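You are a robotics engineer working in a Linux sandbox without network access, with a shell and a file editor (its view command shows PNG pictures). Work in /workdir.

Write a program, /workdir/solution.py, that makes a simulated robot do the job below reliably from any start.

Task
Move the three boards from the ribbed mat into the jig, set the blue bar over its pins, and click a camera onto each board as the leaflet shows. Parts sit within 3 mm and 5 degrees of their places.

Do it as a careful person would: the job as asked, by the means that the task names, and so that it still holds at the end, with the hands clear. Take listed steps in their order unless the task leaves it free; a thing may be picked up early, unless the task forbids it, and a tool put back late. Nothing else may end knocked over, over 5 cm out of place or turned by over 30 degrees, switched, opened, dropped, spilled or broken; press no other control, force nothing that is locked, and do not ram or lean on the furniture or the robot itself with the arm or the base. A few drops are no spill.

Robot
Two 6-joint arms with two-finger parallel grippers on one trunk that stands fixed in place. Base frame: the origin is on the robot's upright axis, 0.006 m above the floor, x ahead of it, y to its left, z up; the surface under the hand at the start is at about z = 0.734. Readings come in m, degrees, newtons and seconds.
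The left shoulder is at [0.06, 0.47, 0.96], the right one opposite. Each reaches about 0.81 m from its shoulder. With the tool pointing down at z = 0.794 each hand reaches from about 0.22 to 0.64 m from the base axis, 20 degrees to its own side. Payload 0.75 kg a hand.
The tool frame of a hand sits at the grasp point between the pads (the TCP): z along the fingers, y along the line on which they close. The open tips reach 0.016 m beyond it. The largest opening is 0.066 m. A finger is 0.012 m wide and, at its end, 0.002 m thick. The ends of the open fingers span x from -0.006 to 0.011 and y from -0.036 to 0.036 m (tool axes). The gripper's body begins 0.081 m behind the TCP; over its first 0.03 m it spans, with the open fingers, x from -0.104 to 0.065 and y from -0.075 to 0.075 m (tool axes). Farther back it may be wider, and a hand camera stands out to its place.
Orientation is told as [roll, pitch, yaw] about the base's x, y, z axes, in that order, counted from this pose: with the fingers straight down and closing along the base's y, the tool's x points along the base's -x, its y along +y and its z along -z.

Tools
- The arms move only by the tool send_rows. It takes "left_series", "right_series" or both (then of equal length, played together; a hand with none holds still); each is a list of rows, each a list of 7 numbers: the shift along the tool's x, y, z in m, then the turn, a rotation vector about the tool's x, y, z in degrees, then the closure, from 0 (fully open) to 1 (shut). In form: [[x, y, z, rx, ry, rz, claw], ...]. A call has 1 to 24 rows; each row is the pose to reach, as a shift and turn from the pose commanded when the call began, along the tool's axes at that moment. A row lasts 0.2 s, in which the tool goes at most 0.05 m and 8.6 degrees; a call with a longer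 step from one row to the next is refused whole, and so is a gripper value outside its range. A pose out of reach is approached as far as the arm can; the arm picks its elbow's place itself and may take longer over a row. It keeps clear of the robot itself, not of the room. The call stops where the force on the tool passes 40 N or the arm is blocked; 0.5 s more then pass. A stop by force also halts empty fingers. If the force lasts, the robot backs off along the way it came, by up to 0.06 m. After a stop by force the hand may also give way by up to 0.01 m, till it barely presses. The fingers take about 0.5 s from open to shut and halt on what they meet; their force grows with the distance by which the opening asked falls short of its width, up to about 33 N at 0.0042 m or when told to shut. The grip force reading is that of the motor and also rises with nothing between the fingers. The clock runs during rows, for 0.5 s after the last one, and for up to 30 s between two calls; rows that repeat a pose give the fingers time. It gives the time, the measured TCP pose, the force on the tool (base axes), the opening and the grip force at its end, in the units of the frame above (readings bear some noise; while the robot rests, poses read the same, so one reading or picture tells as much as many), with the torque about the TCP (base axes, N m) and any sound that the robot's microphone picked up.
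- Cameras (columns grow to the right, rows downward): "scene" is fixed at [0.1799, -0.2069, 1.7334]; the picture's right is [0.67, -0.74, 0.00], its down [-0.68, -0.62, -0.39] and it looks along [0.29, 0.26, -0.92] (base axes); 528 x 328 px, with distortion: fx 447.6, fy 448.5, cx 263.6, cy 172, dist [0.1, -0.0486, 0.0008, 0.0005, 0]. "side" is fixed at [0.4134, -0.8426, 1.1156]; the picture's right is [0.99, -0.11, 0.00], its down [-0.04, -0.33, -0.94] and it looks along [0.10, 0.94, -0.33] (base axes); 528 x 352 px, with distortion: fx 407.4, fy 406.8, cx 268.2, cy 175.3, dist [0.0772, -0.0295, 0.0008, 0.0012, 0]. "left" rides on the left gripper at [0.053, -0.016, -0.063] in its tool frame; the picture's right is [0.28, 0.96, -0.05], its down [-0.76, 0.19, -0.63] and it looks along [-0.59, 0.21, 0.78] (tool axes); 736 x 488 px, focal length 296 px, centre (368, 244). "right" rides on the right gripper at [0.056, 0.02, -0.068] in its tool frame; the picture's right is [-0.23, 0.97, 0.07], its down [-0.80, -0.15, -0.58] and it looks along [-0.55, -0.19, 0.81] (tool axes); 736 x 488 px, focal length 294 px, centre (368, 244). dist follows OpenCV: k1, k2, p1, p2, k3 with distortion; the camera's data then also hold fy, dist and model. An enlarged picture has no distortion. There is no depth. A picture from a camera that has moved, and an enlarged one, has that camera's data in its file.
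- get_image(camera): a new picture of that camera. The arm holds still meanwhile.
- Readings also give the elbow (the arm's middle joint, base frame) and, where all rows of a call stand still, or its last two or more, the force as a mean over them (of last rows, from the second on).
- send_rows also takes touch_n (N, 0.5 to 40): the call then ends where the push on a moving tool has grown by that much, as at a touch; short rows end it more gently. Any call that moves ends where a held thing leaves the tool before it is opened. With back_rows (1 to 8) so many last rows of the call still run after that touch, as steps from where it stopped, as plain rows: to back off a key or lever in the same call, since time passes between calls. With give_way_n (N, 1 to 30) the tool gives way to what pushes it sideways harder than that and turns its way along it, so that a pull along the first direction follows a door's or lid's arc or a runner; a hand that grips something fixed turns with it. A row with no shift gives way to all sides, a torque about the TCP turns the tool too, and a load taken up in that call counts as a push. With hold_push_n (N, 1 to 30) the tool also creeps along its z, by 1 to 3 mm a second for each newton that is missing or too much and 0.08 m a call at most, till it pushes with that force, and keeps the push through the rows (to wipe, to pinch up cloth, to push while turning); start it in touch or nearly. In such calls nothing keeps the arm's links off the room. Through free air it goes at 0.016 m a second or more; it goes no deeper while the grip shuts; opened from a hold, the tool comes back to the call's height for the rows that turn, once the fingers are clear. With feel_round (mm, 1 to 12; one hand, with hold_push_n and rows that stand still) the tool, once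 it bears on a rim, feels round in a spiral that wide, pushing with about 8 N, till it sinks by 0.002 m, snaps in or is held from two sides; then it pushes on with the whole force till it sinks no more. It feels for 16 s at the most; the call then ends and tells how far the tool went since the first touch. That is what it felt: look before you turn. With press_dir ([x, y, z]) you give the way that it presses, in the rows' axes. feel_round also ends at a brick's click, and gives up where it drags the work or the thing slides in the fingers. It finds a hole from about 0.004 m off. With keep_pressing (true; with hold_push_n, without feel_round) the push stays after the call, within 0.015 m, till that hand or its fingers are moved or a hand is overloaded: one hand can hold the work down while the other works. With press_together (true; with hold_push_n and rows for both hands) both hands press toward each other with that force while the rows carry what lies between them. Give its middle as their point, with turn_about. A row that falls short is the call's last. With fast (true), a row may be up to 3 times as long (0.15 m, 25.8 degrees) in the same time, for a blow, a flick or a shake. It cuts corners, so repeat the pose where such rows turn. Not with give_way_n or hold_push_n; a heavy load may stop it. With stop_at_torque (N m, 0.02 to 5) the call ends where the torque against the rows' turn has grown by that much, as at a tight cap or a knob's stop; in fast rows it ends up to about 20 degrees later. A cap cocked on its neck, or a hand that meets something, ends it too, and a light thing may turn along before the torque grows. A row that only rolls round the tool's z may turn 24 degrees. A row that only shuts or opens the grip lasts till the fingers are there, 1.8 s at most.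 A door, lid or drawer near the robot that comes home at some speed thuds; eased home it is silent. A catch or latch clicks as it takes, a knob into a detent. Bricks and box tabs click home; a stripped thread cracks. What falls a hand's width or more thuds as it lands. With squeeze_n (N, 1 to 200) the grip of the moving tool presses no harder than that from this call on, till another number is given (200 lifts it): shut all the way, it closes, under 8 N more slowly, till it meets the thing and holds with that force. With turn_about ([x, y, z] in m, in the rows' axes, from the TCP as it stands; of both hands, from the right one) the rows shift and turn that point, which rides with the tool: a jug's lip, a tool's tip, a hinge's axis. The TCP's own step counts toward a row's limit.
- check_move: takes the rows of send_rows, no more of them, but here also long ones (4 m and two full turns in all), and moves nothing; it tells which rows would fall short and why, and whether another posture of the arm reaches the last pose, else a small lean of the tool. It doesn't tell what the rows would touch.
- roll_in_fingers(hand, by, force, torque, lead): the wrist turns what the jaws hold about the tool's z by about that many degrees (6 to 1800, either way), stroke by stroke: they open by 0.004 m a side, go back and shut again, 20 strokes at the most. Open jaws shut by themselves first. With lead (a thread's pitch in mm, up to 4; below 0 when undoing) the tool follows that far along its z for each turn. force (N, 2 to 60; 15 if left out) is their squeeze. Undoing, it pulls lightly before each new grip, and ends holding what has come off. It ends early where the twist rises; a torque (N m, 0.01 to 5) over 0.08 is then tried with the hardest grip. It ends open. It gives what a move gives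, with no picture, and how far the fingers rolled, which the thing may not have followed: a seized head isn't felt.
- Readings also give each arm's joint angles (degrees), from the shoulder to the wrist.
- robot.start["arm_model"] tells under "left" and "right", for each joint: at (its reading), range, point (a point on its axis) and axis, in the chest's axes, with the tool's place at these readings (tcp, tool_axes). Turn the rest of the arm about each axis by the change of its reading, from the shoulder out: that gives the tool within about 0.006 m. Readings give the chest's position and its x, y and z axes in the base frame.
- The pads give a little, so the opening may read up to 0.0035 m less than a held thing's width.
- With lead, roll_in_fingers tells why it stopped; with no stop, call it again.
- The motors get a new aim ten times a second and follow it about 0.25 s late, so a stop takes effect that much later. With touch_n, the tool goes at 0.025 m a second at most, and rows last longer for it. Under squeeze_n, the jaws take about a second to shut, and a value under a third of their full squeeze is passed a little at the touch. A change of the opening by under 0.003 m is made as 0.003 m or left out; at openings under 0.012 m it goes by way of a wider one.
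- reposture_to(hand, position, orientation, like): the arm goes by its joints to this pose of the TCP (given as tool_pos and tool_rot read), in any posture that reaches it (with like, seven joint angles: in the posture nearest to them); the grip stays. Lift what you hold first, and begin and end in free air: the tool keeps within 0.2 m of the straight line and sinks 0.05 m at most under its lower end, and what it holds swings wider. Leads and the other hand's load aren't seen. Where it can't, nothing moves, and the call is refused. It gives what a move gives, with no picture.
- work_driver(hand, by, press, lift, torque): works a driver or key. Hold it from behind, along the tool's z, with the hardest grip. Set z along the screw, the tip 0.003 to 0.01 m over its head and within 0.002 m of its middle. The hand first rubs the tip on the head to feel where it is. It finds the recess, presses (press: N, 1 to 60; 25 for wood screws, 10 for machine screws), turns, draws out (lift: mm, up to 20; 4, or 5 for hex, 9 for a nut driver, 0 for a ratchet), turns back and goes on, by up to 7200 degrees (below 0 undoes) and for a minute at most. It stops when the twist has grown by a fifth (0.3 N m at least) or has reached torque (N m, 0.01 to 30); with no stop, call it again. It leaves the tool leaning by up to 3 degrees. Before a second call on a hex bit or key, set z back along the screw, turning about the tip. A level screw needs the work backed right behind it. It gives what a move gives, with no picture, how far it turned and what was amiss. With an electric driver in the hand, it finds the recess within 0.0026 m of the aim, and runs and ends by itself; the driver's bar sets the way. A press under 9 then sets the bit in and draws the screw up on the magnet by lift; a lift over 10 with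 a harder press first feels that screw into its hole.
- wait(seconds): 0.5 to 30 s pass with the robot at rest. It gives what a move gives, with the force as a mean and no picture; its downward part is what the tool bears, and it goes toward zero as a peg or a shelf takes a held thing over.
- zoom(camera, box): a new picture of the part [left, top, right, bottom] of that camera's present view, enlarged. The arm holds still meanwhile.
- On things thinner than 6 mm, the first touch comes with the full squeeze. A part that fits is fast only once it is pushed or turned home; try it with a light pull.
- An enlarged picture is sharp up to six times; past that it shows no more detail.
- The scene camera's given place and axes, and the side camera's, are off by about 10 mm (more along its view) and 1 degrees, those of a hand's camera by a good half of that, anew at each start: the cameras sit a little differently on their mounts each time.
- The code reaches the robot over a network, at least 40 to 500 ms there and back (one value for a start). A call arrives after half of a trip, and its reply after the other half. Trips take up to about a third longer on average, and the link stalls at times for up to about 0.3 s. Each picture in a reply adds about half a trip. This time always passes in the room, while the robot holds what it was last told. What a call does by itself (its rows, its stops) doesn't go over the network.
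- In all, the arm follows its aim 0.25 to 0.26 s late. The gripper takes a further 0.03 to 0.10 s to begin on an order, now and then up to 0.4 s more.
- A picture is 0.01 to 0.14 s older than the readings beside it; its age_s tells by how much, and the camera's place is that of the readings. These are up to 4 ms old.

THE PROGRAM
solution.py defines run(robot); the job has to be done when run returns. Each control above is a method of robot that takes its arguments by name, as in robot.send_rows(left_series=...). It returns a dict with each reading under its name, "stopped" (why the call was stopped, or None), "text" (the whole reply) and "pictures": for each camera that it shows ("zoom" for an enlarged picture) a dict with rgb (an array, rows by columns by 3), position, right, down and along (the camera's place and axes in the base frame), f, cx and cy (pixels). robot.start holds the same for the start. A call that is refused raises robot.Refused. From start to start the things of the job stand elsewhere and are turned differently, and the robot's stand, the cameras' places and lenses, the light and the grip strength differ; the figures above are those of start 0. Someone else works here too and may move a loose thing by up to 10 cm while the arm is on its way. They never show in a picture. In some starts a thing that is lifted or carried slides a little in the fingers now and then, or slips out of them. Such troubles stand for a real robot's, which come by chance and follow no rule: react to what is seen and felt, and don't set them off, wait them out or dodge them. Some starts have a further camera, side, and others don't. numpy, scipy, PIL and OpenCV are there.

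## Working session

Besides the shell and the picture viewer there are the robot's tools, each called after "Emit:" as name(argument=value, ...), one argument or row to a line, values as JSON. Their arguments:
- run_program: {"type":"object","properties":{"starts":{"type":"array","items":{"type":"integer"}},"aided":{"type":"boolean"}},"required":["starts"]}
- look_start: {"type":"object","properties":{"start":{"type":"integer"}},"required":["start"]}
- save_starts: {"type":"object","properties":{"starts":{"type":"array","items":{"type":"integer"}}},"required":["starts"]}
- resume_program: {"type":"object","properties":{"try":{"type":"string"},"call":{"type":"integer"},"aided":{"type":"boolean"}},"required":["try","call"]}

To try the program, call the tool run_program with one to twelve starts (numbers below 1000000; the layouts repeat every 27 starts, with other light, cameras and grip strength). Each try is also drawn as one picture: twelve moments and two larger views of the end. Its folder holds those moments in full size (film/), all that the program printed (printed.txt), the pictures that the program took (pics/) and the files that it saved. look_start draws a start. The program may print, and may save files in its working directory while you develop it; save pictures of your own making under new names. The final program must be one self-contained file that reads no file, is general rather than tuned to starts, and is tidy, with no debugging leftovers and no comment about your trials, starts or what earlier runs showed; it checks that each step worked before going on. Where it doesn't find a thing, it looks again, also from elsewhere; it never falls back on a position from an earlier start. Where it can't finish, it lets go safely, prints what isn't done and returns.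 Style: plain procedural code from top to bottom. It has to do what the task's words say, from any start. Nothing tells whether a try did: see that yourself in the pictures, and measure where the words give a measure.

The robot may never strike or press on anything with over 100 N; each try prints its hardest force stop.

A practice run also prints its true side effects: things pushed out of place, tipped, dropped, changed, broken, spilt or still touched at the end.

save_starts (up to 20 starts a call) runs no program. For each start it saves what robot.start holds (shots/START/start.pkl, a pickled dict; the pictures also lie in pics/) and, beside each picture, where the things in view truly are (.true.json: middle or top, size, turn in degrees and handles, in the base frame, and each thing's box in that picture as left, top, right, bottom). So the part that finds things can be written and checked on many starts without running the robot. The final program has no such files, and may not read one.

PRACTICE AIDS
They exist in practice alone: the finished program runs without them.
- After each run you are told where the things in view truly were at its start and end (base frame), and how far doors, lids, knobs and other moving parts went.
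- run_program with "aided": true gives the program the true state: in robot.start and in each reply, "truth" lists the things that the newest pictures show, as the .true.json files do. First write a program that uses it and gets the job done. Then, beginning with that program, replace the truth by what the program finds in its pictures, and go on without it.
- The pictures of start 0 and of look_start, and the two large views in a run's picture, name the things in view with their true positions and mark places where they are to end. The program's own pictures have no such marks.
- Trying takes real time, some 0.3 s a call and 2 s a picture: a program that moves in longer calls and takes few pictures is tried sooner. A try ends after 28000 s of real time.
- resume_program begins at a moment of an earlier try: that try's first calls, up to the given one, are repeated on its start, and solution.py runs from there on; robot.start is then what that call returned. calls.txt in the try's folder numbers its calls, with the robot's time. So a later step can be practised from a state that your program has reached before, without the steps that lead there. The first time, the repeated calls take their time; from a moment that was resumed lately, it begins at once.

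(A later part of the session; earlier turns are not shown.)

```bash
cd /workdir && wc -l vis.py mot.py job.py dev.py
```

```text
  258 vis.py
  189 mot.py
  470 job.py
   94 dev.py
 1011 total
```

```bash
cd /workdir && cat job.py
```

```text
from mot import *

# ---------------------------------------------------------------- the things of the job
# Boxes are x0, x1, y0, y1, z0, z1 in the thing's own frame. A grip is the hand's pose in that frame.


def make_grips(x, low, leans, flips=(0, 180), ends=(0,)):
    """Grips across the thing's y axis, with the fingers' lowest corner at x and low."""
    return np.array([pose(turn=(0, 0, end)) @ pose((x + corner, 0, low + abs(corner)), (0, -lean, 0)) @ pose(turn=(0, 0, flip)) @ DOWN
                     for lean, corner in zip(leans, 5 * np.sin(np.radians(leans))) for flip in flips for end in ends])


def laying_out(*steps):
    """A lifted board's printer hangs from its hinge, so the board comes down nose up and backwards to lay it out."""
    return [pose((61 + ahead, 0, height), (0, -tilt, 0)) @ pose((-61, 0, 0)) for ahead, height, tilt in steps]


BOARD = {"name": "board", "stages": [(BOARD_ROUGH, 1.5), (BOARD_FINE, .3)], "top": 20, "foot": 6.3, "apart": 45, "field": 150,
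         "boxes": [(-62, 61, -31, 31, -5.5, 4), (61, 130, -41, 41, -5.5, 35), (61, 100, -41, 41, -66, 0)],
         "width": 61, "opening": 66, "squeeze": 200, "travel": 145, "descent": (11, 5), "play": .5, "seating": 8, "sway": 2, "rolls": (0, 3, -3, 6, -6),
         "way_in": laying_out((25, 62, 15), (0, 42, 8), (0, 24, 0)),
         "way_down": laying_out((70, 80, 15), (30, 52, 15), (0, 31, 0), (0, 15, 0)),
         "grips": make_grips(4, -4.2, range(-15, 46, 5))}
BAR = {"name": "bar", "stages": [(BAR_EDGES, 2), (BAR_EDGES, .6)], "top": 17, "foot": 17, "apart": 100, "field": 200,
       "boxes": [(-152, 152, -8, 8, -17, 0)],
       "width": 16, "opening": 36, "squeeze": 200, "travel": 110, "descent": (26, 18, 9), "play": .8, "seating": 8, "sway": .05, "rolls": (0,),
       "way_in": [pose((0, 0, 50)), pose((0, 0, 36))], "way_down": [pose((0, 0, 20))],
       "grips": make_grips(-70, -10, range(0, 16, 5), flips=(180,), ends=(0, 180))}
CAMERA = {"name": "camera", "stages": [(MODULE_EDGES, .5), (MODULE_EDGES, .2)], "top": 12, "foot": .3, "apart": 25, "field": 70,
          "boxes": [(-17.4, -13.5, -8.1, 3.1, -.3, .9), (-13.5, -4, -3.1, 3.1, -.3, .4), (-4.2, 4.2, -4.2, 4.2, -.3, 4.5)],
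          "width": 8.3, "opening": 22, "squeeze": 14, "travel": 95, "descent": (6, 3, 1.5), "play": .3, "seating": 0, "sway": 2, "rolls": (0, 4, -4, 8, -8, 12, -12),
          "way_in": [pose((0, 0, 28)), pose((0, 0, 12))], "way_down": [pose((0, 0, 18))],
          "grips": make_grips(0, 1, range(-30, 46, 5))}
JIG = {"name": "jig", "stages": [(JIG_EDGES, 3), (JIG_EDGES, .6)], "posts": JIG_POSTS, "top": 8, "apart": 100, "sway": 2,
       "boxes": [(-106, 106, -156, 156, -8, 21), (-86, -70, 134, 150, 0, 44), (-86, -70, -150, -134, 0, 44)]}
REST = {"name": "module rest", "stages": [(REST_EDGES, 2), (REST_EDGES, .7)], "top": 10, "apart": 100, "sway": 2,
        "boxes": [(-48, 48, -52, 52, -10, 5)]}
IN_SLOT = [pose((-30, y, 16)) for y in SLOTS]
ON_PINS = [pose((-77.8, 0, 34), (0, 0, turn)) for turn in (90, -90)]
ON_BOARD = pose((46.77, -5.02, 1.35))
PLATFORM = (np.eye(4), (-500, 135, -800, 800, 0, 833))
BEHIND_JIG = (160, 600, -900, 900, 0, 300)
MAT_UNDER_BOARD = (-85, 155, -65, 65, -20, -6)
BENCH_POINTS = [(490, 230), (500, -100), (340, -150), (500, -340), (350, 90), (500, 80), (430, 380), (380, -380), (600, 330), (600, -420)]
TRAVEL_HEIGHT = 100
TRIES = 10


def corners_of(box):
    return np.array(list(product(box[:2], box[2:4], box[4:])))


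def offset_between(a, b):
    """Distance and angle between two poses."""
    return norm((a - b)[:3, 3]), norm(turn_of(inv(a) @ b))


def things_of(cell, kind):
    return [thing for thing in cell["things"] if thing["kind"]["name"] == kind["name"]]


# ---------------------------------------------------------------- planning


def obstacles(cell, but=None):
    return cell["fixed"] + [(thing["place"], box) for thing in cell["things"] if thing is not but for box in thing["kind"]["boxes"]]


def clearance(places, points, blocks):
    """For each of the places, how near the points that ride on it come to any block."""
    room = np.full(len(places), 100.0)
    for frame, (x0, x1, y0, y1, _, top) in blocks:
        relative = inv(frame) @ places
        x, y, z = np.swapaxes(relative[:, :3, :3] @ points.T + relative[:, :3, 3:], 0, 1)
        room = np.minimum(room, np.max([x0 - x, x - x1, y0 - y, y - y1, z - top], axis=0).min(1))
    return room


def hand_points(opening):
    body = [(x, side * y, -depth) for side in (1, -1)
            for x, y, depth in ((28, 75, 80), (-28, 75, 80), (28, 45, 80), (-28, 45, 80), (-106, 25, 111), (-85, 25, 118),
                                (56, 28, 72), (66, 28, 88))]
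    return np.vstack([body] + [finger_corners(opening, side, (25, 40, 55)) for side in (1, -1)])


def outline_points(kind):
    return np.array([(x, y, box[4]) for box in kind["boxes"] for x in np.linspace(*box[:2], 7) for y in np.linspace(*box[2:4], 3)])


def backed_off(hands, height):
    """Hand poses that much higher: the first 30 mm straight up, the rest half way back along the fingers."""
    hands = np.array(hands)
    slant = np.maximum(np.asarray(height) - 30, 0)[..., None] / 2
    hands[..., :2, 3] += slant * hands[..., :2, 2] / hands[..., 2:3, 2]
    hands[..., 2, 3] += height
    return hands


def aloft(cell, hands, height=TRAVEL_HEIGHT):
    return backed_off(hands, np.maximum(cell["bench"] + height - hands[..., 2, 3], 0))


def strain(cell, side, thing, places, grips, way=()):
    """Grows as taking the thing, or putting it by that way, brings the hand near the arm's limits or other things."""
    kind = thing["kind"]
    stations = [places @ step @ grips for step in (*way[:1], np.eye(4))]
    reach = np.min([spare_reach(side, hands) for hands in stations + [aloft(cell, stations[0], kind["travel"])]], axis=0)
    room = np.min([clearance(hands, hand_points(kind["opening"]), obstacles(cell, thing)) for hands in stations], axis=0)
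    return np.exp(np.minimum((12 - reach) / 5, 20)) + np.exp(np.minimum((8 - room) / 4, 20))


def awkwardness(grips):
    """Fingers that stand upright hold best, and a camera that looks straight down sees best."""
    lean, slant = np.degrees(np.arccos(np.clip(-grips[:, 2, :3] @ [[0, -.6], [0, 0], [1, .8]], -1, 1))).T
    return (lean / 40) ** 2 + (slant / 42) ** 4


def eased(cell, side, thing, goal, grips):
    """For each grip, the least strain of putting the thing at the goal, and the sideways tilt that gives it."""
    kind = thing["kind"]
    costs = np.array([(roll / 3) ** 2 + strain(cell, side, thing, goal @ pose(turn=(roll, 0, 0)), grips, kind["way_in"])
                      for roll in kind["rolls"]])
    return costs.min(0), np.take(kind["rolls"], costs.argmin(0))


def winding(side, hands):
    """The turn of the wrist's last joint, scaled so that a change of it counts as a cost."""
    return joints_for(side, hands.reshape(-1, 4, 4))[:, 5] / 200


def free_spots(cell, thing):
    """Places on the bare bench for the thing, and how cramped each is."""
    kind = thing["kind"]
    spots = np.array([pose((x, y, cell["bench"] + kind["foot"]), (0, 0, yaw))
                      for x in range(190, 520, 30) for y in range(-300, 301, 30) for yaw in range(0, 360, 20)])
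    blocks = [block for block in obstacles(cell, thing) if block is not cell["floor"]]
    room = np.min([clearance(spots @ pose((ahead, 0, 0)), outline_points(kind) * (1, 1, 0) - (0, 0, 50), blocks)
                   for ahead in (0, kind["way_down"][0][0, 3] * 0.6)], axis=0)
    return spots[room > 15], np.exp((30 - room[room > 15]) / 8)


def plan(cell, thing, base, seats):
    """The best arm and grip for moving the thing, and its seat; or a free spot, if it has to be taken anew there."""
    kind = thing["kind"]
    if "grip" in thing:
        grips, takes = np.array([thing["grip"], *kind["grips"]]), {(thing["side"], 0): 0}
    else:
        grips = kind["grips"]
        takes = {(side, i): cost for side in SHOULDERS
                 for i, cost in enumerate(awkwardness(grips) + strain(cell, side, thing, thing["place"], grips))}
    puts, ways = [], []
    for side, seat in product(SHOULDERS, seats):
        wound = winding(side, base["place"] @ seat @ grips)
        carrying = abs(wound - winding(side, thing["place"] @ grips)) + 6 * thing.get("misses", 0)
        for i, cost in enumerate(awkwardness(grips) + eased(cell, side, thing, base["place"] @ seat, grips)[0]):
            puts.append((cost, side, i, wound[i]))
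            ways.append({"cost": takes.get((side, i), np.inf) + carrying[i] + cost, "side": side, "grip": grips[i], "seat": seat})
    relay_cost = 4 + 4 * thing.get("relays", 0) + 4 * ("grip" in thing)
    if min(way["cost"] for way in ways) > min(takes.values()) + min(puts)[0] + relay_cost:
        spots, cramped = free_spots(cell, thing)
        onward = np.min([cost + strain(cell, side, thing, spots, grips[i]) + abs(wound - winding(side, spots @ grips[i]))
                         for cost, side, i, wound in sorted(puts)[:5]], axis=0)
        for side, i in sorted(takes, key=takes.get)[:8] if len(spots) else ():
            carrying = abs(winding(side, spots @ grips[i]) - winding(side, thing["place"] @ grips[i]))
            costs = takes[side, i] + carrying + strain(cell, side, thing, spots, grips[i], kind["way_down"]) + cramped + onward
            ways.append({"cost": relay_cost + costs.min(), "side": side, "grip": grips[i], "spot": spots[costs.argmin()]})
    return min(ways, key=lambda way: way["cost"])


# ---------------------------------------------------------------- moving about


def travel(cell, arm, goal, load=()):
    """Takes the hand to the goal at travel height, turning it round in the open if need be."""
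    side = arm["side"]
    if arm["hand"][2, 3] < cell["bench"] + TRAVEL_HEIGHT - 15:
        withdraw(cell, arm)
    start, routes = arm["hand"], []
    for spin in (0, 1, -1):
        routes.append(direct := between(start, goal, 30, spin))
        for skip in (0, len(direct) // 4):
            turning = np.array(direct[skip:len(direct) - skip])
            turning[:, :2, 3] = 390, 0.6 * SHOULDERS[side][1]
            routes.append([*between(start, turning[0], 30), *turning[1:], *between(turning[-1], goal, 30)])
    points = np.vstack([hand_points(arm["width"]), *load])

    def merit(route):
        hands = np.array([start, *route])
        jump = abs(np.diff(joints_for(side, hands), axis=0)).max()
        return min(10, spare_reach(side, hands[1:]).min(), clearance(hands[1:], points, cell["fixed"]).min(), 40 - jump) - len(route) / 20

    drive(arm, joints_for(side, np.array(max(routes, key=merit))), 45)


def withdraw(cell, arm, height=TRAVEL_HEIGHT):
    glide(arm, raised(arm["hand"], 30), aloft(cell, arm["hand"], max(height, arm["hand"][2, 3] + 31 - cell["bench"])))


def park(cell, arm):
    place = pose((300, 1.1 * SHOULDERS[arm["side"]][1], 950)) @ DOWN
    if offset_between(arm["hand"], place)[0] > 30:
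        travel(cell, arm, place)


def use(cell, side):
    """The arm of that side, with the other one out of its way."""
    park(cell, cell["arms"]["left" if side == "right" else "right"])
    return cell["arms"][side]


def lower(arm, distance, step):
    """Lowers the hand till it bears on something; tells whether it does."""
    start = arm["hand"]
    while start[2, 3] - arm["hand"][2, 3] < distance:
        height = arm["hand"][2, 3]
        nudge(arm, raised(start, height - start[2, 3] - step), free=False)
        if height - arm["hand"][2, 3] < step / 2:
            return True
    return False


# ---------------------------------------------------------------- looking


def sight(arm, kind, guesses, reach, twist, cover=None):
    """Looks closely for a thing near the guesses; gives its pose and how well it was made out."""
    *stages, (edges, grain) = kind["stages"]
    view = look(arm, apply(guesses[0], np.vstack([edges[:, :3] + (x, y, 0) for x in (-reach, reach) for y in (-reach, reach)])))
    for box in cover["kind"]["boxes"] if cover else ():
        hide(view, apply(cover["place"], corners_of(box)))
    eye = apply(inv(guesses[0]), view["pose"][:3, 3])
    stages.append((np.vstack([edges] + [outline(post, eye, SKY, 2.5) for post in kind.get("posts", ())]), grain))
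    return home_in(view, stages, guesses, reach, twist, (reach, reach, min(reach / 3, 10), kind["sway"], 2, twist))


def locate(arm, thing, reach, twist=4, cover=None, others=()):
    """Brings the thing's place up to date; others are further poses that it may have."""
    guesses = [raised(thing["place"], height) for height in (0, -10, 10) if abs(height) < reach]
    place, share = sight(arm, thing["kind"], [*guesses, *others], reach, twist, cover)
    if share < 0.45:
        raise Mishap(f"the {thing['kind']['name']} was not seen where it was expected")
    thing["place"] = place


def on_sample_card(view, place):
    beside = pixels(view, apply(inv(view["pose"]) @ place, [[(0, 36, -5), (0, -36, -5), (-70, 0, -5)]]))
    red, green, blue = sample(view["rgb"], beside)[0].T
    return np.sum((green > 1.6 * blue) & (red > green) & (red < 1.4 * green)) >= 2


def discover(cell, arm, view, kind, centre, reach, count):
    """Adds things of the kind that the view shows, each checked in an enlarged picture, till that many are known."""
    shape, grain = kind["stages"][0]
    for guess in scan(view, shape, centre, reach, 180, grain * (1 + (reach > 150) / 2), 2 * count):
        known = things_of(cell, kind)
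        place, share = fit([(view, shape)], guess, grain * np.array([4, 3, 2, 1.4, 1]), (15, 15, 8, kind["sway"], 2, 10))
        if len(known) < count and share > 0.6 and all(offset_between(thing["place"], place)[0] > kind["apart"] for thing in known):
            place, share = sight(arm, kind, [place], 5 * grain, 5)
            if share > 0.55 and not on_sample_card(view, place):
                cell["things"].append({"kind": kind, "place": place})


def overlook(cell, point, height):
    """Brings the nearer hand to where its camera looks down on the point."""
    side = "left" if point[1] > 0 else "right"
    arm = use(cell, side)
    x, y = point - SHOULDERS[side][:2]
    out = np.clip(np.hypot(x, y) - 0.25 * height, 260, 560 - 0.2 * height)
    set_opening(arm, 66)
    travel(cell, arm, pose((*SHOULDERS[side][:2], cell["bench"] + height), (0, 0, np.degrees(np.arctan2(y, x))))
           @ pose((out, 0, 0)) @ DOWN)
    return arm


def survey(cell, wanted, points, reach):
    """Looks round one point after another till the wanted number of each kind is known; tells whether it is."""
    for point in np.array(points):
        if all(len(things_of(cell, kind)) >= count for kind, count in wanted):
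            break
        arm = overlook(cell, point, min(reach + 80, 280))
        centre = pose((*point, cell["bench"]))
        view = look(arm, apply(centre, corners_of((-reach - 15, reach + 15) * 2 + (0, 15))))
        for kind, count in wanted:
            if len(things_of(cell, kind)) < count:
                discover(cell, arm, view, kind, raised(centre, kind["top"]), reach, count)
    return all(len(things_of(cell, kind)) >= count for kind, count in wanted)


# ---------------------------------------------------------------- handling


def close_in(arm, goal, play, free=True):
    """Nudges the hand till it stands over the goal."""
    for _ in range(5):
        nudge(arm, goal, free)
        if norm((arm["hand"] - goal)[:2, 3]) < play:
            return


def pick(cell, arm, thing, grip):
    kind = thing["kind"]
    set_opening(arm, kind["opening"])
    travel(cell, arm, aloft(cell, thing["place"] @ grip))
    locate(arm, thing, 30, 10)
    for height, reach in ((40, 8), (12, 4)):
        glide(arm, backed_off(thing["place"] @ grip, height))
        locate(arm, thing, reach)
    nudge(arm, raised(thing["place"] @ grip, 6))
    locate(arm, thing, 2, 2)
    close_in(arm, thing["place"] @ grip, 0.8)
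    set_opening(arm, 0, squeeze_n=kind["squeeze"])
    thing.update(grip=inv(thing["place"]) @ arm["hand"], side=arm["side"])
    withdraw(cell, arm, kind["travel"])
    check_hold(arm, thing)


def holds(arm, thing):
    return abs(arm["width"] - thing["kind"]["width"] + 1) < 3.5


def check_hold(arm, thing):
    """Measures how the thing sits in the fingers; it may have slid or turned between them."""
    if not holds(arm, thing):
        raise Mishap(f"the {thing['kind']['name']} is not in the fingers")
    thing["place"], *turned = (arm["hand"] @ pose(turn=(0, turn, 0)) @ inv(thing["grip"]) for turn in (0, 7, -7, 14, -14, 21, -21))
    locate(arm, thing, 5, others=turned)
    thing["grip"] = inv(thing["place"]) @ arm["hand"]


def carry(cell, arm, thing, goal):
    kind, grip = thing["kind"], thing["grip"]
    travel(cell, arm, aloft(cell, goal @ grip, kind["travel"]), [apply(inv(grip), outline_points(kind))])
    check_hold(arm, thing)


def let_go(arm, thing):
    bear_down(arm, 0)
    thing.update(place=arm["hand"] @ inv(thing.pop("grip")), misses=0)
    set_opening(arm, min(thing["kind"]["width"] + 5, 66))
    glide(arm, raised(arm["hand"], 30))


def set_down(cell, arm, thing, spot):
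    way = thing["kind"]["way_down"]
    carry(cell, arm, thing, spot @ way[0])
    glide(arm, *(spot @ step @ thing["grip"] for step in way))
    if not lower(arm, 40, 5):
        raise Mishap("the bench was not felt")
    let_go(arm, thing)
    thing["relays"] = thing.get("relays", 0) + 1


def set_in(cell, arm, thing, base, seat):
    """Puts the held thing on its seat on the base, guided by the hand's camera."""
    kind = thing["kind"]

    def tilted():
        roll = eased(cell, arm["side"], thing, base["place"] @ seat, thing["grip"][None])[1][0]
        return seat @ pose(turn=(roll, 0, 0))

    carry(cell, arm, thing, base["place"] @ tilted() @ kind["way_in"][0])
    locate(arm, base, 30, 8, thing)
    goal = tilted()
    for steps, reach in ((kind["way_in"][:1], 8), (kind["way_in"][1:], 6)):
        glide(arm, *(base["place"] @ goal @ step @ thing["grip"] for step in steps))
        check_hold(arm, thing)
        locate(arm, base, reach, 3, thing)
    for height in kind["descent"]:
        close_in(arm, raised(base["place"] @ goal @ thing["grip"], height), kind["play"], height == kind["descent"][0])
        check_hold(arm, thing)
        locate(arm, base, 2, 2, thing)
        report("descent", thing, base, seat)
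    nudge(arm, raised(base["place"] @ goal @ thing["grip"], -0.5), free=False)
    bear_down(arm, kind["seating"])
    check_hold(arm, thing)
    locate(arm, base, 3, 2, thing)
    report("seated", thing, base, seat)
    let_go(arm, thing)
    locate(arm, thing, 6)
    locate(arm, base, 6, 3, thing)
    report("check", thing, base, seat)
    distance, angle = offset_between(base["place"] @ seat, thing["place"])
    if distance > 2 or angle > 2.5:
        raise Mishap(f"the {kind['name']} is not on its seat")


def recover(cell, arm, thing):
    """Gets the hand clear after a mishap. Unless the thing is still held it is looked for anew; gives it if it is found."""
    kind = thing["kind"]
    if "grip" in thing and holds(arm, thing):
        withdraw(cell, arm, kind["travel"])
        take_aim(arm)
        thing.update(place=arm["hand"] @ inv(thing["grip"]), misses=thing.get("misses", 0) + 1)
        return thing
    if "grip" in thing:
        thing["place"] = arm["hand"] @ inv(thing.pop("grip"))
    set_opening(arm, max(arm["width"], min(kind["width"] + 5, 66)))
    withdraw(cell, arm)
    take_aim(arm)
    count = len(things_of(cell, kind))
    cell["things"] = [other for other in cell["things"] if other is not thing]
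    around = [thing["place"][:2, 3] + 1.5 * kind["field"] * np.array(step) for step in sorted(product((0, -1, 1), repeat=2), key=norm)]
    if survey(cell, [(kind, count)], around, kind["field"]):
        cell["things"][-1]["relays"] = thing.get("relays", 0)
        return cell["things"][-1]
    return None


def bring(cell, kind, base, seats):
    """Brings the handiest thing of the kind to a seat on the base, by way of the bench if no one grip suits both ends."""
    thing = None
    for _ in range(TRIES):
        things = [thing] if thing else [thing for thing in things_of(cell, kind) if "seat" not in thing]
        if not things:
            raise Mishap(f"no {kind['name']} is left to take")
        way, thing = min(((plan(cell, thing, base, seats), thing) for thing in things), key=lambda pair: pair[0]["cost"])
        arm = use(cell, way["side"])
        try:
            if "grip" not in thing:
                pick(cell, arm, thing, way["grip"])
            if "spot" in way:
                set_down(cell, arm, thing, way["spot"])
            else:
                set_in(cell, arm, thing, base, way["seat"])
                thing["seat"] = way["seat"]
                return thing
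        except Mishap as mishap:
            print("Trying again, as", mishap)
            thing = recover(cell, arm, thing)
    raise Mishap(f"the {kind['name']} could not be put in its place")


def load_jig(jig, board):
    """A seated board hides the pad under it, and from now on helps to find the jig."""
    place = inv(jig["place"]) @ board["place"]
    place = pose((*place[:2, 3], board["seat"][2, 3]), (0, 0, yaw_of(place)))
    stages = [(np.vstack([own[(abs(own[:, 1] - place[1, 3]) > 45) | (own[:, 0] < -100)], moved(added, place)]), min(grain, 2))
              for (own, grain), (added, _) in zip(jig["kind"]["stages"], BOARD["stages"])]
    jig["kind"] = {**jig["kind"], "stages": stages}


def set_up(robot):
    cell = {"arms": {side: make_arm(robot, side) for side in SHOULDERS}, "things": [], "bench": 740.0, "fixed": [PLATFORM]}
    for arm in cell["arms"].values():
        park(cell, arm)
        calibrate(arm)
    if not survey(cell, [(BOARD, 3), (JIG, 1), (BAR, 1), (REST, 1)], BENCH_POINTS, 300):
        raise Mishap("not all things were found")
    jig = things_of(cell, JIG)[0]
    cell["bench"] = np.mean([thing["place"][2, 3] - thing["kind"]["top"] for thing in cell["things"]])
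    cell["floor"] = (np.eye(4), (-2000, 2000, -2000, 2000, 0, cell["bench"]))
    cell["fixed"] += [cell["floor"], (jig["place"], BEHIND_JIG)]
    cell["fixed"] += [(board["place"], MAT_UNDER_BOARD) for board in things_of(cell, BOARD)]
    return cell


def work(cell):
    jig = things_of(cell, JIG)[0]
    for seat in IN_SLOT[sum("seat" in board for board in things_of(cell, BOARD)):]:
        load_jig(jig, bring(cell, BOARD, jig, [seat]))
    if "seat" not in things_of(cell, BAR)[0]:
        bring(cell, BAR, jig, ON_PINS)
    survey(cell, [(CAMERA, 4)], [things_of(cell, REST)[0]["place"][:2, 3]], 70)
    print([(t["kind"]["name"], t["place"][:3, 3]) for t in cell["things"]])
    board = max(things_of(cell, BOARD), key=lambda board: board["seat"][1, 3])
    bring(cell, CAMERA, board, [ON_BOARD])


def run(robot):
    work(set_up(robot))
```

```bash
cd /workdir && cat mot.py && cat dev.py build.py
```

```text
from vis import *

# ---------------------------------------------------------------- the arms
# Hand poses are those of the middle of the finger tips, with the axes of the tool.

TIP = pose((2.05, 0, 16))
DOWN = pose(turn=(0, 180, 0))
SHOULDERS = {"left": np.array([60, 470, 960]), "right": np.array([60, -470, 960])}
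UPPER_ARM, FOREARM, WRIST = 305.8, 300.0, pose((0, 0, 199.7)) @ TIP
STIFFNESS = np.array([43, 265, 227, 78, 37, 10])


class Mishap(Exception):
    """A step did not work out."""


def wrist_of(side, hands):
    return (hands @ inv(WRIST))[..., :3, 3] - SHOULDERS[side]


def joints_for(side, hands):
    x, y, z = wrist_of(side, hands).T
    bend = np.arccos(np.clip((x * x + y * y + z * z - UPPER_ARM ** 2 - FOREARM ** 2) / (2 * UPPER_ARM * FOREARM), -1, 1))
    swing = np.arctan2(y, x)
    lift = np.arctan2(np.hypot(x, y), z) - np.arctan2(FOREARM * np.sin(bend), UPPER_ARM + FOREARM * np.cos(bend))
    forearm = Rotation.from_euler("ZY", np.c_[swing, lift + bend])
    return np.degrees(np.c_[swing, lift, bend, (forearm.inv() * Rotation.from_matrix(hands[:, :3, :3])).as_euler("ZYZ")])


def hand_at(side, q):
    return (pose(SHOULDERS[side], (0, 0, q[0])) @ pose(turn=(0, q[1], 0)) @ pose((0, 0, UPPER_ARM), (0, q[2], 0))
            @ pose((0, 0, FOREARM), (0, 0, q[3])) @ pose(turn=(0, q[4], 0)) @ pose(turn=(0, 0, q[5])) @ WRIST)


def spare_reach(side, hands):
    """How far each hand pose is from the arm's limits, in about mm."""
    q = joints_for(side, hands)
    return np.min([598 - norm(wrist_of(side, hands), axis=1), 2 * (81 - q[:, 1]), 2 * (q[:, 4] - 12), 2 * (124 - q[:, 4]),
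                   2 * (172 - abs(q[:, 5]))], axis=0)


def note(arm, reply):
    side = arm["side"]
    turn = Rotation.from_euler("xyz", reply[side + "_tool_rot"], degrees=True).as_rotvec(degrees=True)
    arm["hand"] = pose(1000 * np.array(reply[side + "_tool_pos"]), turn) @ DOWN @ TIP
    arm["width"] = 1000 * reply[side + "_width"]
    arm["reply"] = reply


def give(q):
    """How far the joints sag under the arm's weight, and how far friction holds them back."""
    out = UPPER_ARM * np.sin(np.radians(q[1])) + FOREARM * np.sin(np.radians(q[1] + q[2]))
    return np.array([0, out / 380, .5, 0, .1, 0]), np.array([.27, out / 640, .45, .03, .05, .15])


def joints_now(arm):
    return joints_for(arm["side"], arm["hand"][None])[0]


def take_aim(arm):
    """Gives the arm an absolute aim where it stands, from which later rows are counted."""
    side, reply = arm["side"], arm["reply"]
    arm["aim"], arm["trim"] = arm["hand"], np.zeros(6)
    note(arm, arm["robot"].reposture_to(hand=side, position=list(reply[side + "_tool_pos"]),
                                        orientation=list(reply[side + "_tool_rot"]), like=list(reply[side + "_joint angles"])))


def send(arm, aims, **options):
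    for first in range(0, len(aims), 24):
        steps = [TIP @ inv(arm["aim"]) @ aim @ inv(TIP) for aim in aims[first:first + 24]]
        rows = [[*(step[:3, 3] / 1000).tolist(), *turn_of(step).tolist(), arm["claw"]] for step in steps]
        note(arm, arm["robot"].send_rows(**{arm["side"] + "_series": rows}, **options))
        arm["aim"] = aims[first:first + 24][-1]
        arm["heard"] += arm["reply"]["text"]
        if arm["reply"]["stopped"]:
            arm["aim"] = arm["hand"]
            raise Mishap(f"the {arm['side']} arm was stopped: {arm['reply']['stopped']}")


def drive(arm, angles, step, free=True):
    """Leads the joints through the angles, aiming each ahead by its sag and its friction; in free air it learns the rest."""
    side, start = arm["side"], joints_now(arm)
    ways = np.clip(np.diff([start, *angles], axis=0) * len(angles) / 0.03, -1, 1)
    aims = [arm["aim"]]
    for q, way in zip(angles, ways):
        sag, friction = give(q)
        aims += between(aims[-1], hand_at(side, q + arm["trim"] - sag + friction * way), step)
    send(arm, aims[1:] + aims[-1:] * 3)
    if free:
        reached = joints_now(arm)
        lead = angles[-1] + friction * ways[-1] - reached
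        moved = (reached - start) * ways[-1] > 0.12
        arm["trim"] += 0.3 * np.clip(lead - np.where(moved, friction * ways[-1], np.clip(lead, -friction, friction)), -1, 1)


def glide(arm, *goals):
    path = [hand for start, end in zip((arm["hand"], *goals), goals) for hand in between(start, end, 6)]
    drive(arm, joints_for(arm["side"], np.array(path)), 12)


def nudge(arm, goal, free=True):
    """A short exact move: the sticky swing and elbow joints rest, so the hand may tilt a little."""
    side, q, moving = arm["side"], joints_now(arm), [1, 3, 4, 5]
    start = q.copy()
    for _ in range(3):
        hands = [hand_at(side, angles) for angles in (q, *(q + 0.1 * np.eye(6)[moving]))]
        misses = np.array([[*(goal - hand)[:3, 3], turn_of(goal @ inv(hand))[2]] for hand in hands])
        q[moving] += 0.1 * np.linalg.solve((misses[0] - misses[1:]).T, misses[0])
    if q[1] > start[1] - 0.1:
        q[1] = max(q[1], start[1] + 0.03)
    drive(arm, [q], 1, free)


def bear_down(arm, force, point=(0, 0, 0)):
    """Aims the soft joints so far past where they stand that this point of the hand presses straight down with the force."""
    q = joints_now(arm)
    heights = np.array([apply(hand_at(arm["side"], angles), point)[2] for angles in (q, *(q + np.eye(6)))])
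    levers = (heights[0] - heights[1:]) / np.radians(1) / 1000
    drive(arm, [q + np.degrees(force * levers / STIFFNESS)], 4, free=False)


def between(start, end, step, spin=0):
    """Poses on the straight way to end; the turn about the vertical is made spin whole turns longer."""
    change = Rotation.from_matrix(end[:3, :3] @ start[:3, :3].T).as_quat(canonical=True)
    yaw = 2 * np.degrees(np.arctan2(change[2], change[3])) + 360 * spin
    tilt = turn_of(pose(turn=(0, 0, -yaw)) @ end @ inv(start))
    shift = end[:3, 3] - start[:3, 3]
    count = int(max(norm(shift) / step, np.hypot(yaw, norm(tilt)) / 6)) + 1
    upright = pose(turn=turn_of(start))
    return [pose(start[:3, 3] + k * shift, (0, 0, k * yaw)) @ pose(turn=k * tilt) @ upright
            for k in np.arange(1, count + 1) / count]


def set_opening(arm, width, **options):
    arm["claw"] = float(np.clip(1 - width / 66, 0, 1))
    send(arm, [arm["aim"]] * 3, **options)


# ---------------------------------------------------------------- the hand cameras


def hide(view, points):
    """Leaves out the part of the view that a body with these corners covers."""
    outline = cv2.convexHull(np.int32(pixels(view, apply(inv(view["pose"]), points))))
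    cv2.fillConvexPoly(view["open"], outline, 0)


def finger_corners(width, side, depths):
    return np.array([(x, side * (width / 2 + y), -d) for d in depths
                     for x in (5.3 + .2 * d, -5.3 - .353 * d) for y in (.096 * d - .3, 1.9 + .45 * d)])


def look(arm, points=None, fingers=False):
    """A picture of the hand's camera, enlarged to the points if there are any."""
    camera, lens = arm["hand"] @ arm["mount"], arm["lens"]
    if points is None:
        picture = arm["robot"].get_image(camera=arm["side"])["pictures"][arm["side"]]
    else:
        size = np.array(lens["open"].shape[::-1])
        at = np.clip(pixels(lens, apply(inv(camera), points)), 0, size)
        extent = size * np.clip((np.ptp(at, axis=0) / size).max(), 1 / 6, 1)
        corner = np.clip((at.min(0) + at.max(0) - extent) / 2, 0, size - extent)
        picture = arm["robot"].zoom(camera=arm["side"], box=[*corner.tolist(), *(corner + extent).tolist()])["pictures"]["zoom"]
    view = make_view(picture)
    view["pose"] = camera
    for side in () if fingers else (1, -1):
        hide(view, apply(arm["hand"], finger_corners(arm["width"], side, (-.3, 70))))
    return view


def calibrate(arm):
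    """Finds the camera's true place on the hand from the outline of the fingers."""
    given = arm["hand"] @ inv(TIP)
    shape = fingers_shape(arm["width"])
    wide = look(arm, fingers=True)
    tool, _ = fit([(wide, shape)], given, (12, 10, 8, 6, 4, 3, 2, 1), (4, 4, 4, .3, .3, .3))
    close = look(arm, apply(tool, shape[shape[:, 2] > 0, :3]), fingers=True)
    tool, share = fit([(wide, shape), (close, shape)], given, (1, .6, .4, .3), (4, 4, 4, .3, .3, .3), tool)
    if share < 0.6:
        raise Mishap(f"the {arm['side']} fingers were not made out")
    arm["mount"] = inv(tool @ TIP) @ wide["pose"]


def make_arm(robot, side):
    arm = {"robot": robot, "side": side, "claw": 0.0, "heard": "", "lens": make_view(robot.start["pictures"][side])}
    note(arm, robot.start)
    arm["mount"] = inv(arm["hand"]) @ arm["lens"]["pose"]
    take_aim(arm)
    return arm


# ======== development hooks
import sys as _sys, pickle as _pickle, os as _os, traceback as _tb, time as _time
np.set_printoptions(suppress=True, precision=1, linewidth=200)
_n = [0]; _calls = [0]; _os.makedirs('ov', exist_ok=True)
_home_in = home_in
def _name(stages): return _sys._getframe(2).f_locals['kind']['name']
def _draw(view, shape, place, reach):
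    im = np.clip(view['rgb'], 0, 255).astype(np.uint8); im[view['open'] == 0] = im[view['open'] == 0] // 2 + np.uint8((40, 0, 0))
    pts, edge, across, found = match_edges(view, shape, place, reach)
    if len(pts):
        at = pixels(view, apply(inv(view['pose']) @ place, pts)); good = found & (abs(((at - edge) * across).sum(1)) < 1.3)
        for (x, y), g in zip(at, good): cv2.circle(im, (int(round(x * 8)), int(round(y * 8))), 10, (0, 255, 0) if g else (255, 0, 255), -1, 16, 3)
    return im
def home_in(view, stages, guess, reach, twist, leeway):
    place, share = _home_in(view, stages, guess, reach, twist, leeway); _n[0] += 1; d = inv(guess[0]) @ place
    f = _sys._getframe(); names = []
    while f: names.append(f.f_code.co_name); f = f.f_back
    who = '<'.join([x for x in names[1:5] if x not in ('sight', 'locate', 'run', '_run', 'bring')][:2])
    _log(f"  #{_n[0]} c{_calls[0]} {_name(stages)} {who} r{reach} q{share:.2f} d{d[:3, 3]} {turn_of(d)}")
    cv2.imwrite(f'ov/{_n[0]}.jpg', _draw(view, stages[-1][0], place, stages[-1][1])[..., ::-1])
    _pickle.dump((dict(view, rgb=cv2.imencode('.png', np.clip(view['rgb'] + .5, 0, 255).astype(np.uint8))[1], open=cv2.imencode('.png', view['open'])[1]), _name(stages), guess, reach, twist, leeway, place, share), open(f'ov/{_n[0]}.pkl', 'wb'))
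    return place, share
def _log(*a):
    with open('log.txt', 'a') as f: _print(*a, file=f)
_print = print
def print(*a):
    _log(*a)
    if isinstance(a[0], str) and a[0][:1].isupper(): _print(*a)
_drive = drive; _moves = []
def drive(arm, angles, step, free=True):
    m = dict(side=arm['side'], q0=joints_now(arm), want=np.array(angles), step=step, free=free, aim0=arm['aim'], trim=arm['trim'].copy(), hold='grip' in str([t.keys() for t in _cell.get('things', [])]))
    _drive(arm, angles, step, free); m.update(q1=joints_now(arm), aim1=arm['aim']); _moves.append(m); _pickle.dump(_moves, open('moves.pkl', 'wb'))
_cell = {}
_set_up = set_up
def set_up(robot):
    global _cell
    _cell = _set_up(robot); return _cell
_nudge = nudge
def nudge(arm, goal, free=True):
    d = (goal - arm['hand'])[:3, 3]; _nudge(arm, goal, free)
    _log(f"    nudge c{_calls[0]} {d} miss {(arm['hand'] - goal)[:3, 3]} spare {spare_reach(arm['side'], arm['hand'][None])} F{arm['reply'][arm['side'] + '_contact_force']} w{arm['width']:.1f}")
class _Robot:
    def __init__(s, r): s.r = r; s.start = r.start
    def __getattr__(s, k):
        def call(**kw):
            _calls[0] += 1; rep = getattr(s.r, k)(**kw)
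            extra = [l for l in rep['text'].split('\n') if any(w in l.lower() for w in ('sound', 'heard', 'click', 'thud'))]
            if extra or rep.get('stopped'): _log('    !!', _calls[0], extra, rep.get('stopped'))
            return rep
        return call
KINDS = {k['name']: k for k in (BOARD, BAR, CAMERA, JIG, REST)}
def checkpoint(cell, label=''):
    state = dict(cell, things=[dict(t, kind=t['kind']['name'], **({'stages': t['kind']['stages']} if t['kind']['name'] == 'jig' else {})) for t in cell['things']],
                 arms={s: {k: v for k, v in a.items() if k not in ('robot', 'lens', 'reply')} | {'lens': {'f': a['lens']['f'], 'centre': a['lens']['centre'], 'shape': a['lens']['open'].shape}} for s, a in cell['arms'].items()})
    _pickle.dump(state, open(f'state{_calls[0]}.pkl', 'wb')); _log(f'== state {_calls[0]} {label} cpu {_time.process_time():.0f}')
def restore(robot):
    global _cell
    import base64
    cell = _cell = _pickle.loads(base64.b64decode(_STATE)); _calls[0] = _CALL
    for t in cell['things']: t['kind'] = dict(JIG, stages=t.pop('stages')) if 'stages' in t else KINDS[t['kind']]
    for a in cell['arms'].values():
        a['robot'] = robot; a['lens']['open'] = np.ones(a['lens']['shape'], np.uint8)
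    reply = robot.wait(seconds=0.5)
    for a in cell['arms'].values(): note(a, reply)
    return cell
_bring = bring
def bring(cell, kind, *a):
    checkpoint(cell, kind['name']); return _bring(cell, kind, *a)
_set_in = set_in
def set_in(cell, *a):
    checkpoint(cell, 'set_in'); return _set_in(cell, *a)
_run = run
def run(robot):
    t = _time.time()
    try: _run(_Robot(robot))
    except Exception: _log(_tb.format_exc()); _print(_tb.format_exc()[-300:])
    _print('real', round(_time.time() - t), 'cpu', round(_time.process_time()))
_s = [0]
def snap(arm, cam='side', size=110, dz=-20):
    r = arm['robot']; p = r.start['pictures'].get(cam) or r.start['pictures']['scene']; cam = cam if cam in r.start['pictures'] else 'scene'
    v = make_view(p); loc = apply(inv(v['pose']), arm['hand'][:3, 3] + (0, 0, dz)); u = pixels(v, loc); h, w = p['rgb'].shape[:2]
    e = np.array([1, h / w]) * max(size * v['f'] / loc[2], w / 12); c = np.clip(u - e, 0, np.array([w, h]) - 2 * e)
    im = r.zoom(camera=cam, box=[*c.tolist(), *(c + 2 * e).tolist()])['pictures']['zoom']['rgb']; _s[0] += 1
    cv2.imwrite(f'ov/{1000 + _s[0]}.jpg', im[..., ::-1]); _log(f'  snap {1000 + _s[0]}')
TRIES = 5
def report(label, thing, base, seat):
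    d = inv(base['place'] @ seat) @ thing['place']; _log(label, thing['kind']['name'], d[:3, 3], turn_of(d))
_plan = plan
def plan(cell, thing, base, seats):
    way = _plan(cell, thing, base, seats); g = way['grip']
    _log('plan', thing['kind']['name'], thing['place'][:3, 3], f"cost {way['cost']:.1f}", way['side'], f"lean {np.degrees(np.arctan2(g[0, 2], -g[2, 2])):.0f}", 'flip' if g[0, 0] > 0 else 'normal', ('spot', way['spot'][:3, 3].round().tolist(), round(yaw_of(way['spot']))) if 'spot' in way else '')
    return way
import sys,base64,re
src=open('vis.py').read()+'\n\n'+open('mot.py').read().replace('from vis import *\n\n','')+'\n\n'+open('job.py').read().replace('from mot import *\n\n','')
for extra in sys.argv[1:]:
    if extra.endswith('.pkl'): src+=f"\n_STATE = {base64.b64encode(open(extra,'rb').read())!r}\n_CALL = {re.findall('[0-9]+',extra)[-1]}\n"
    else: src+=open(extra).read()
open('solution.py','w').write(src); compile(src,'solution.py','exec'); print(len(src.split('\n')),'lines')
```

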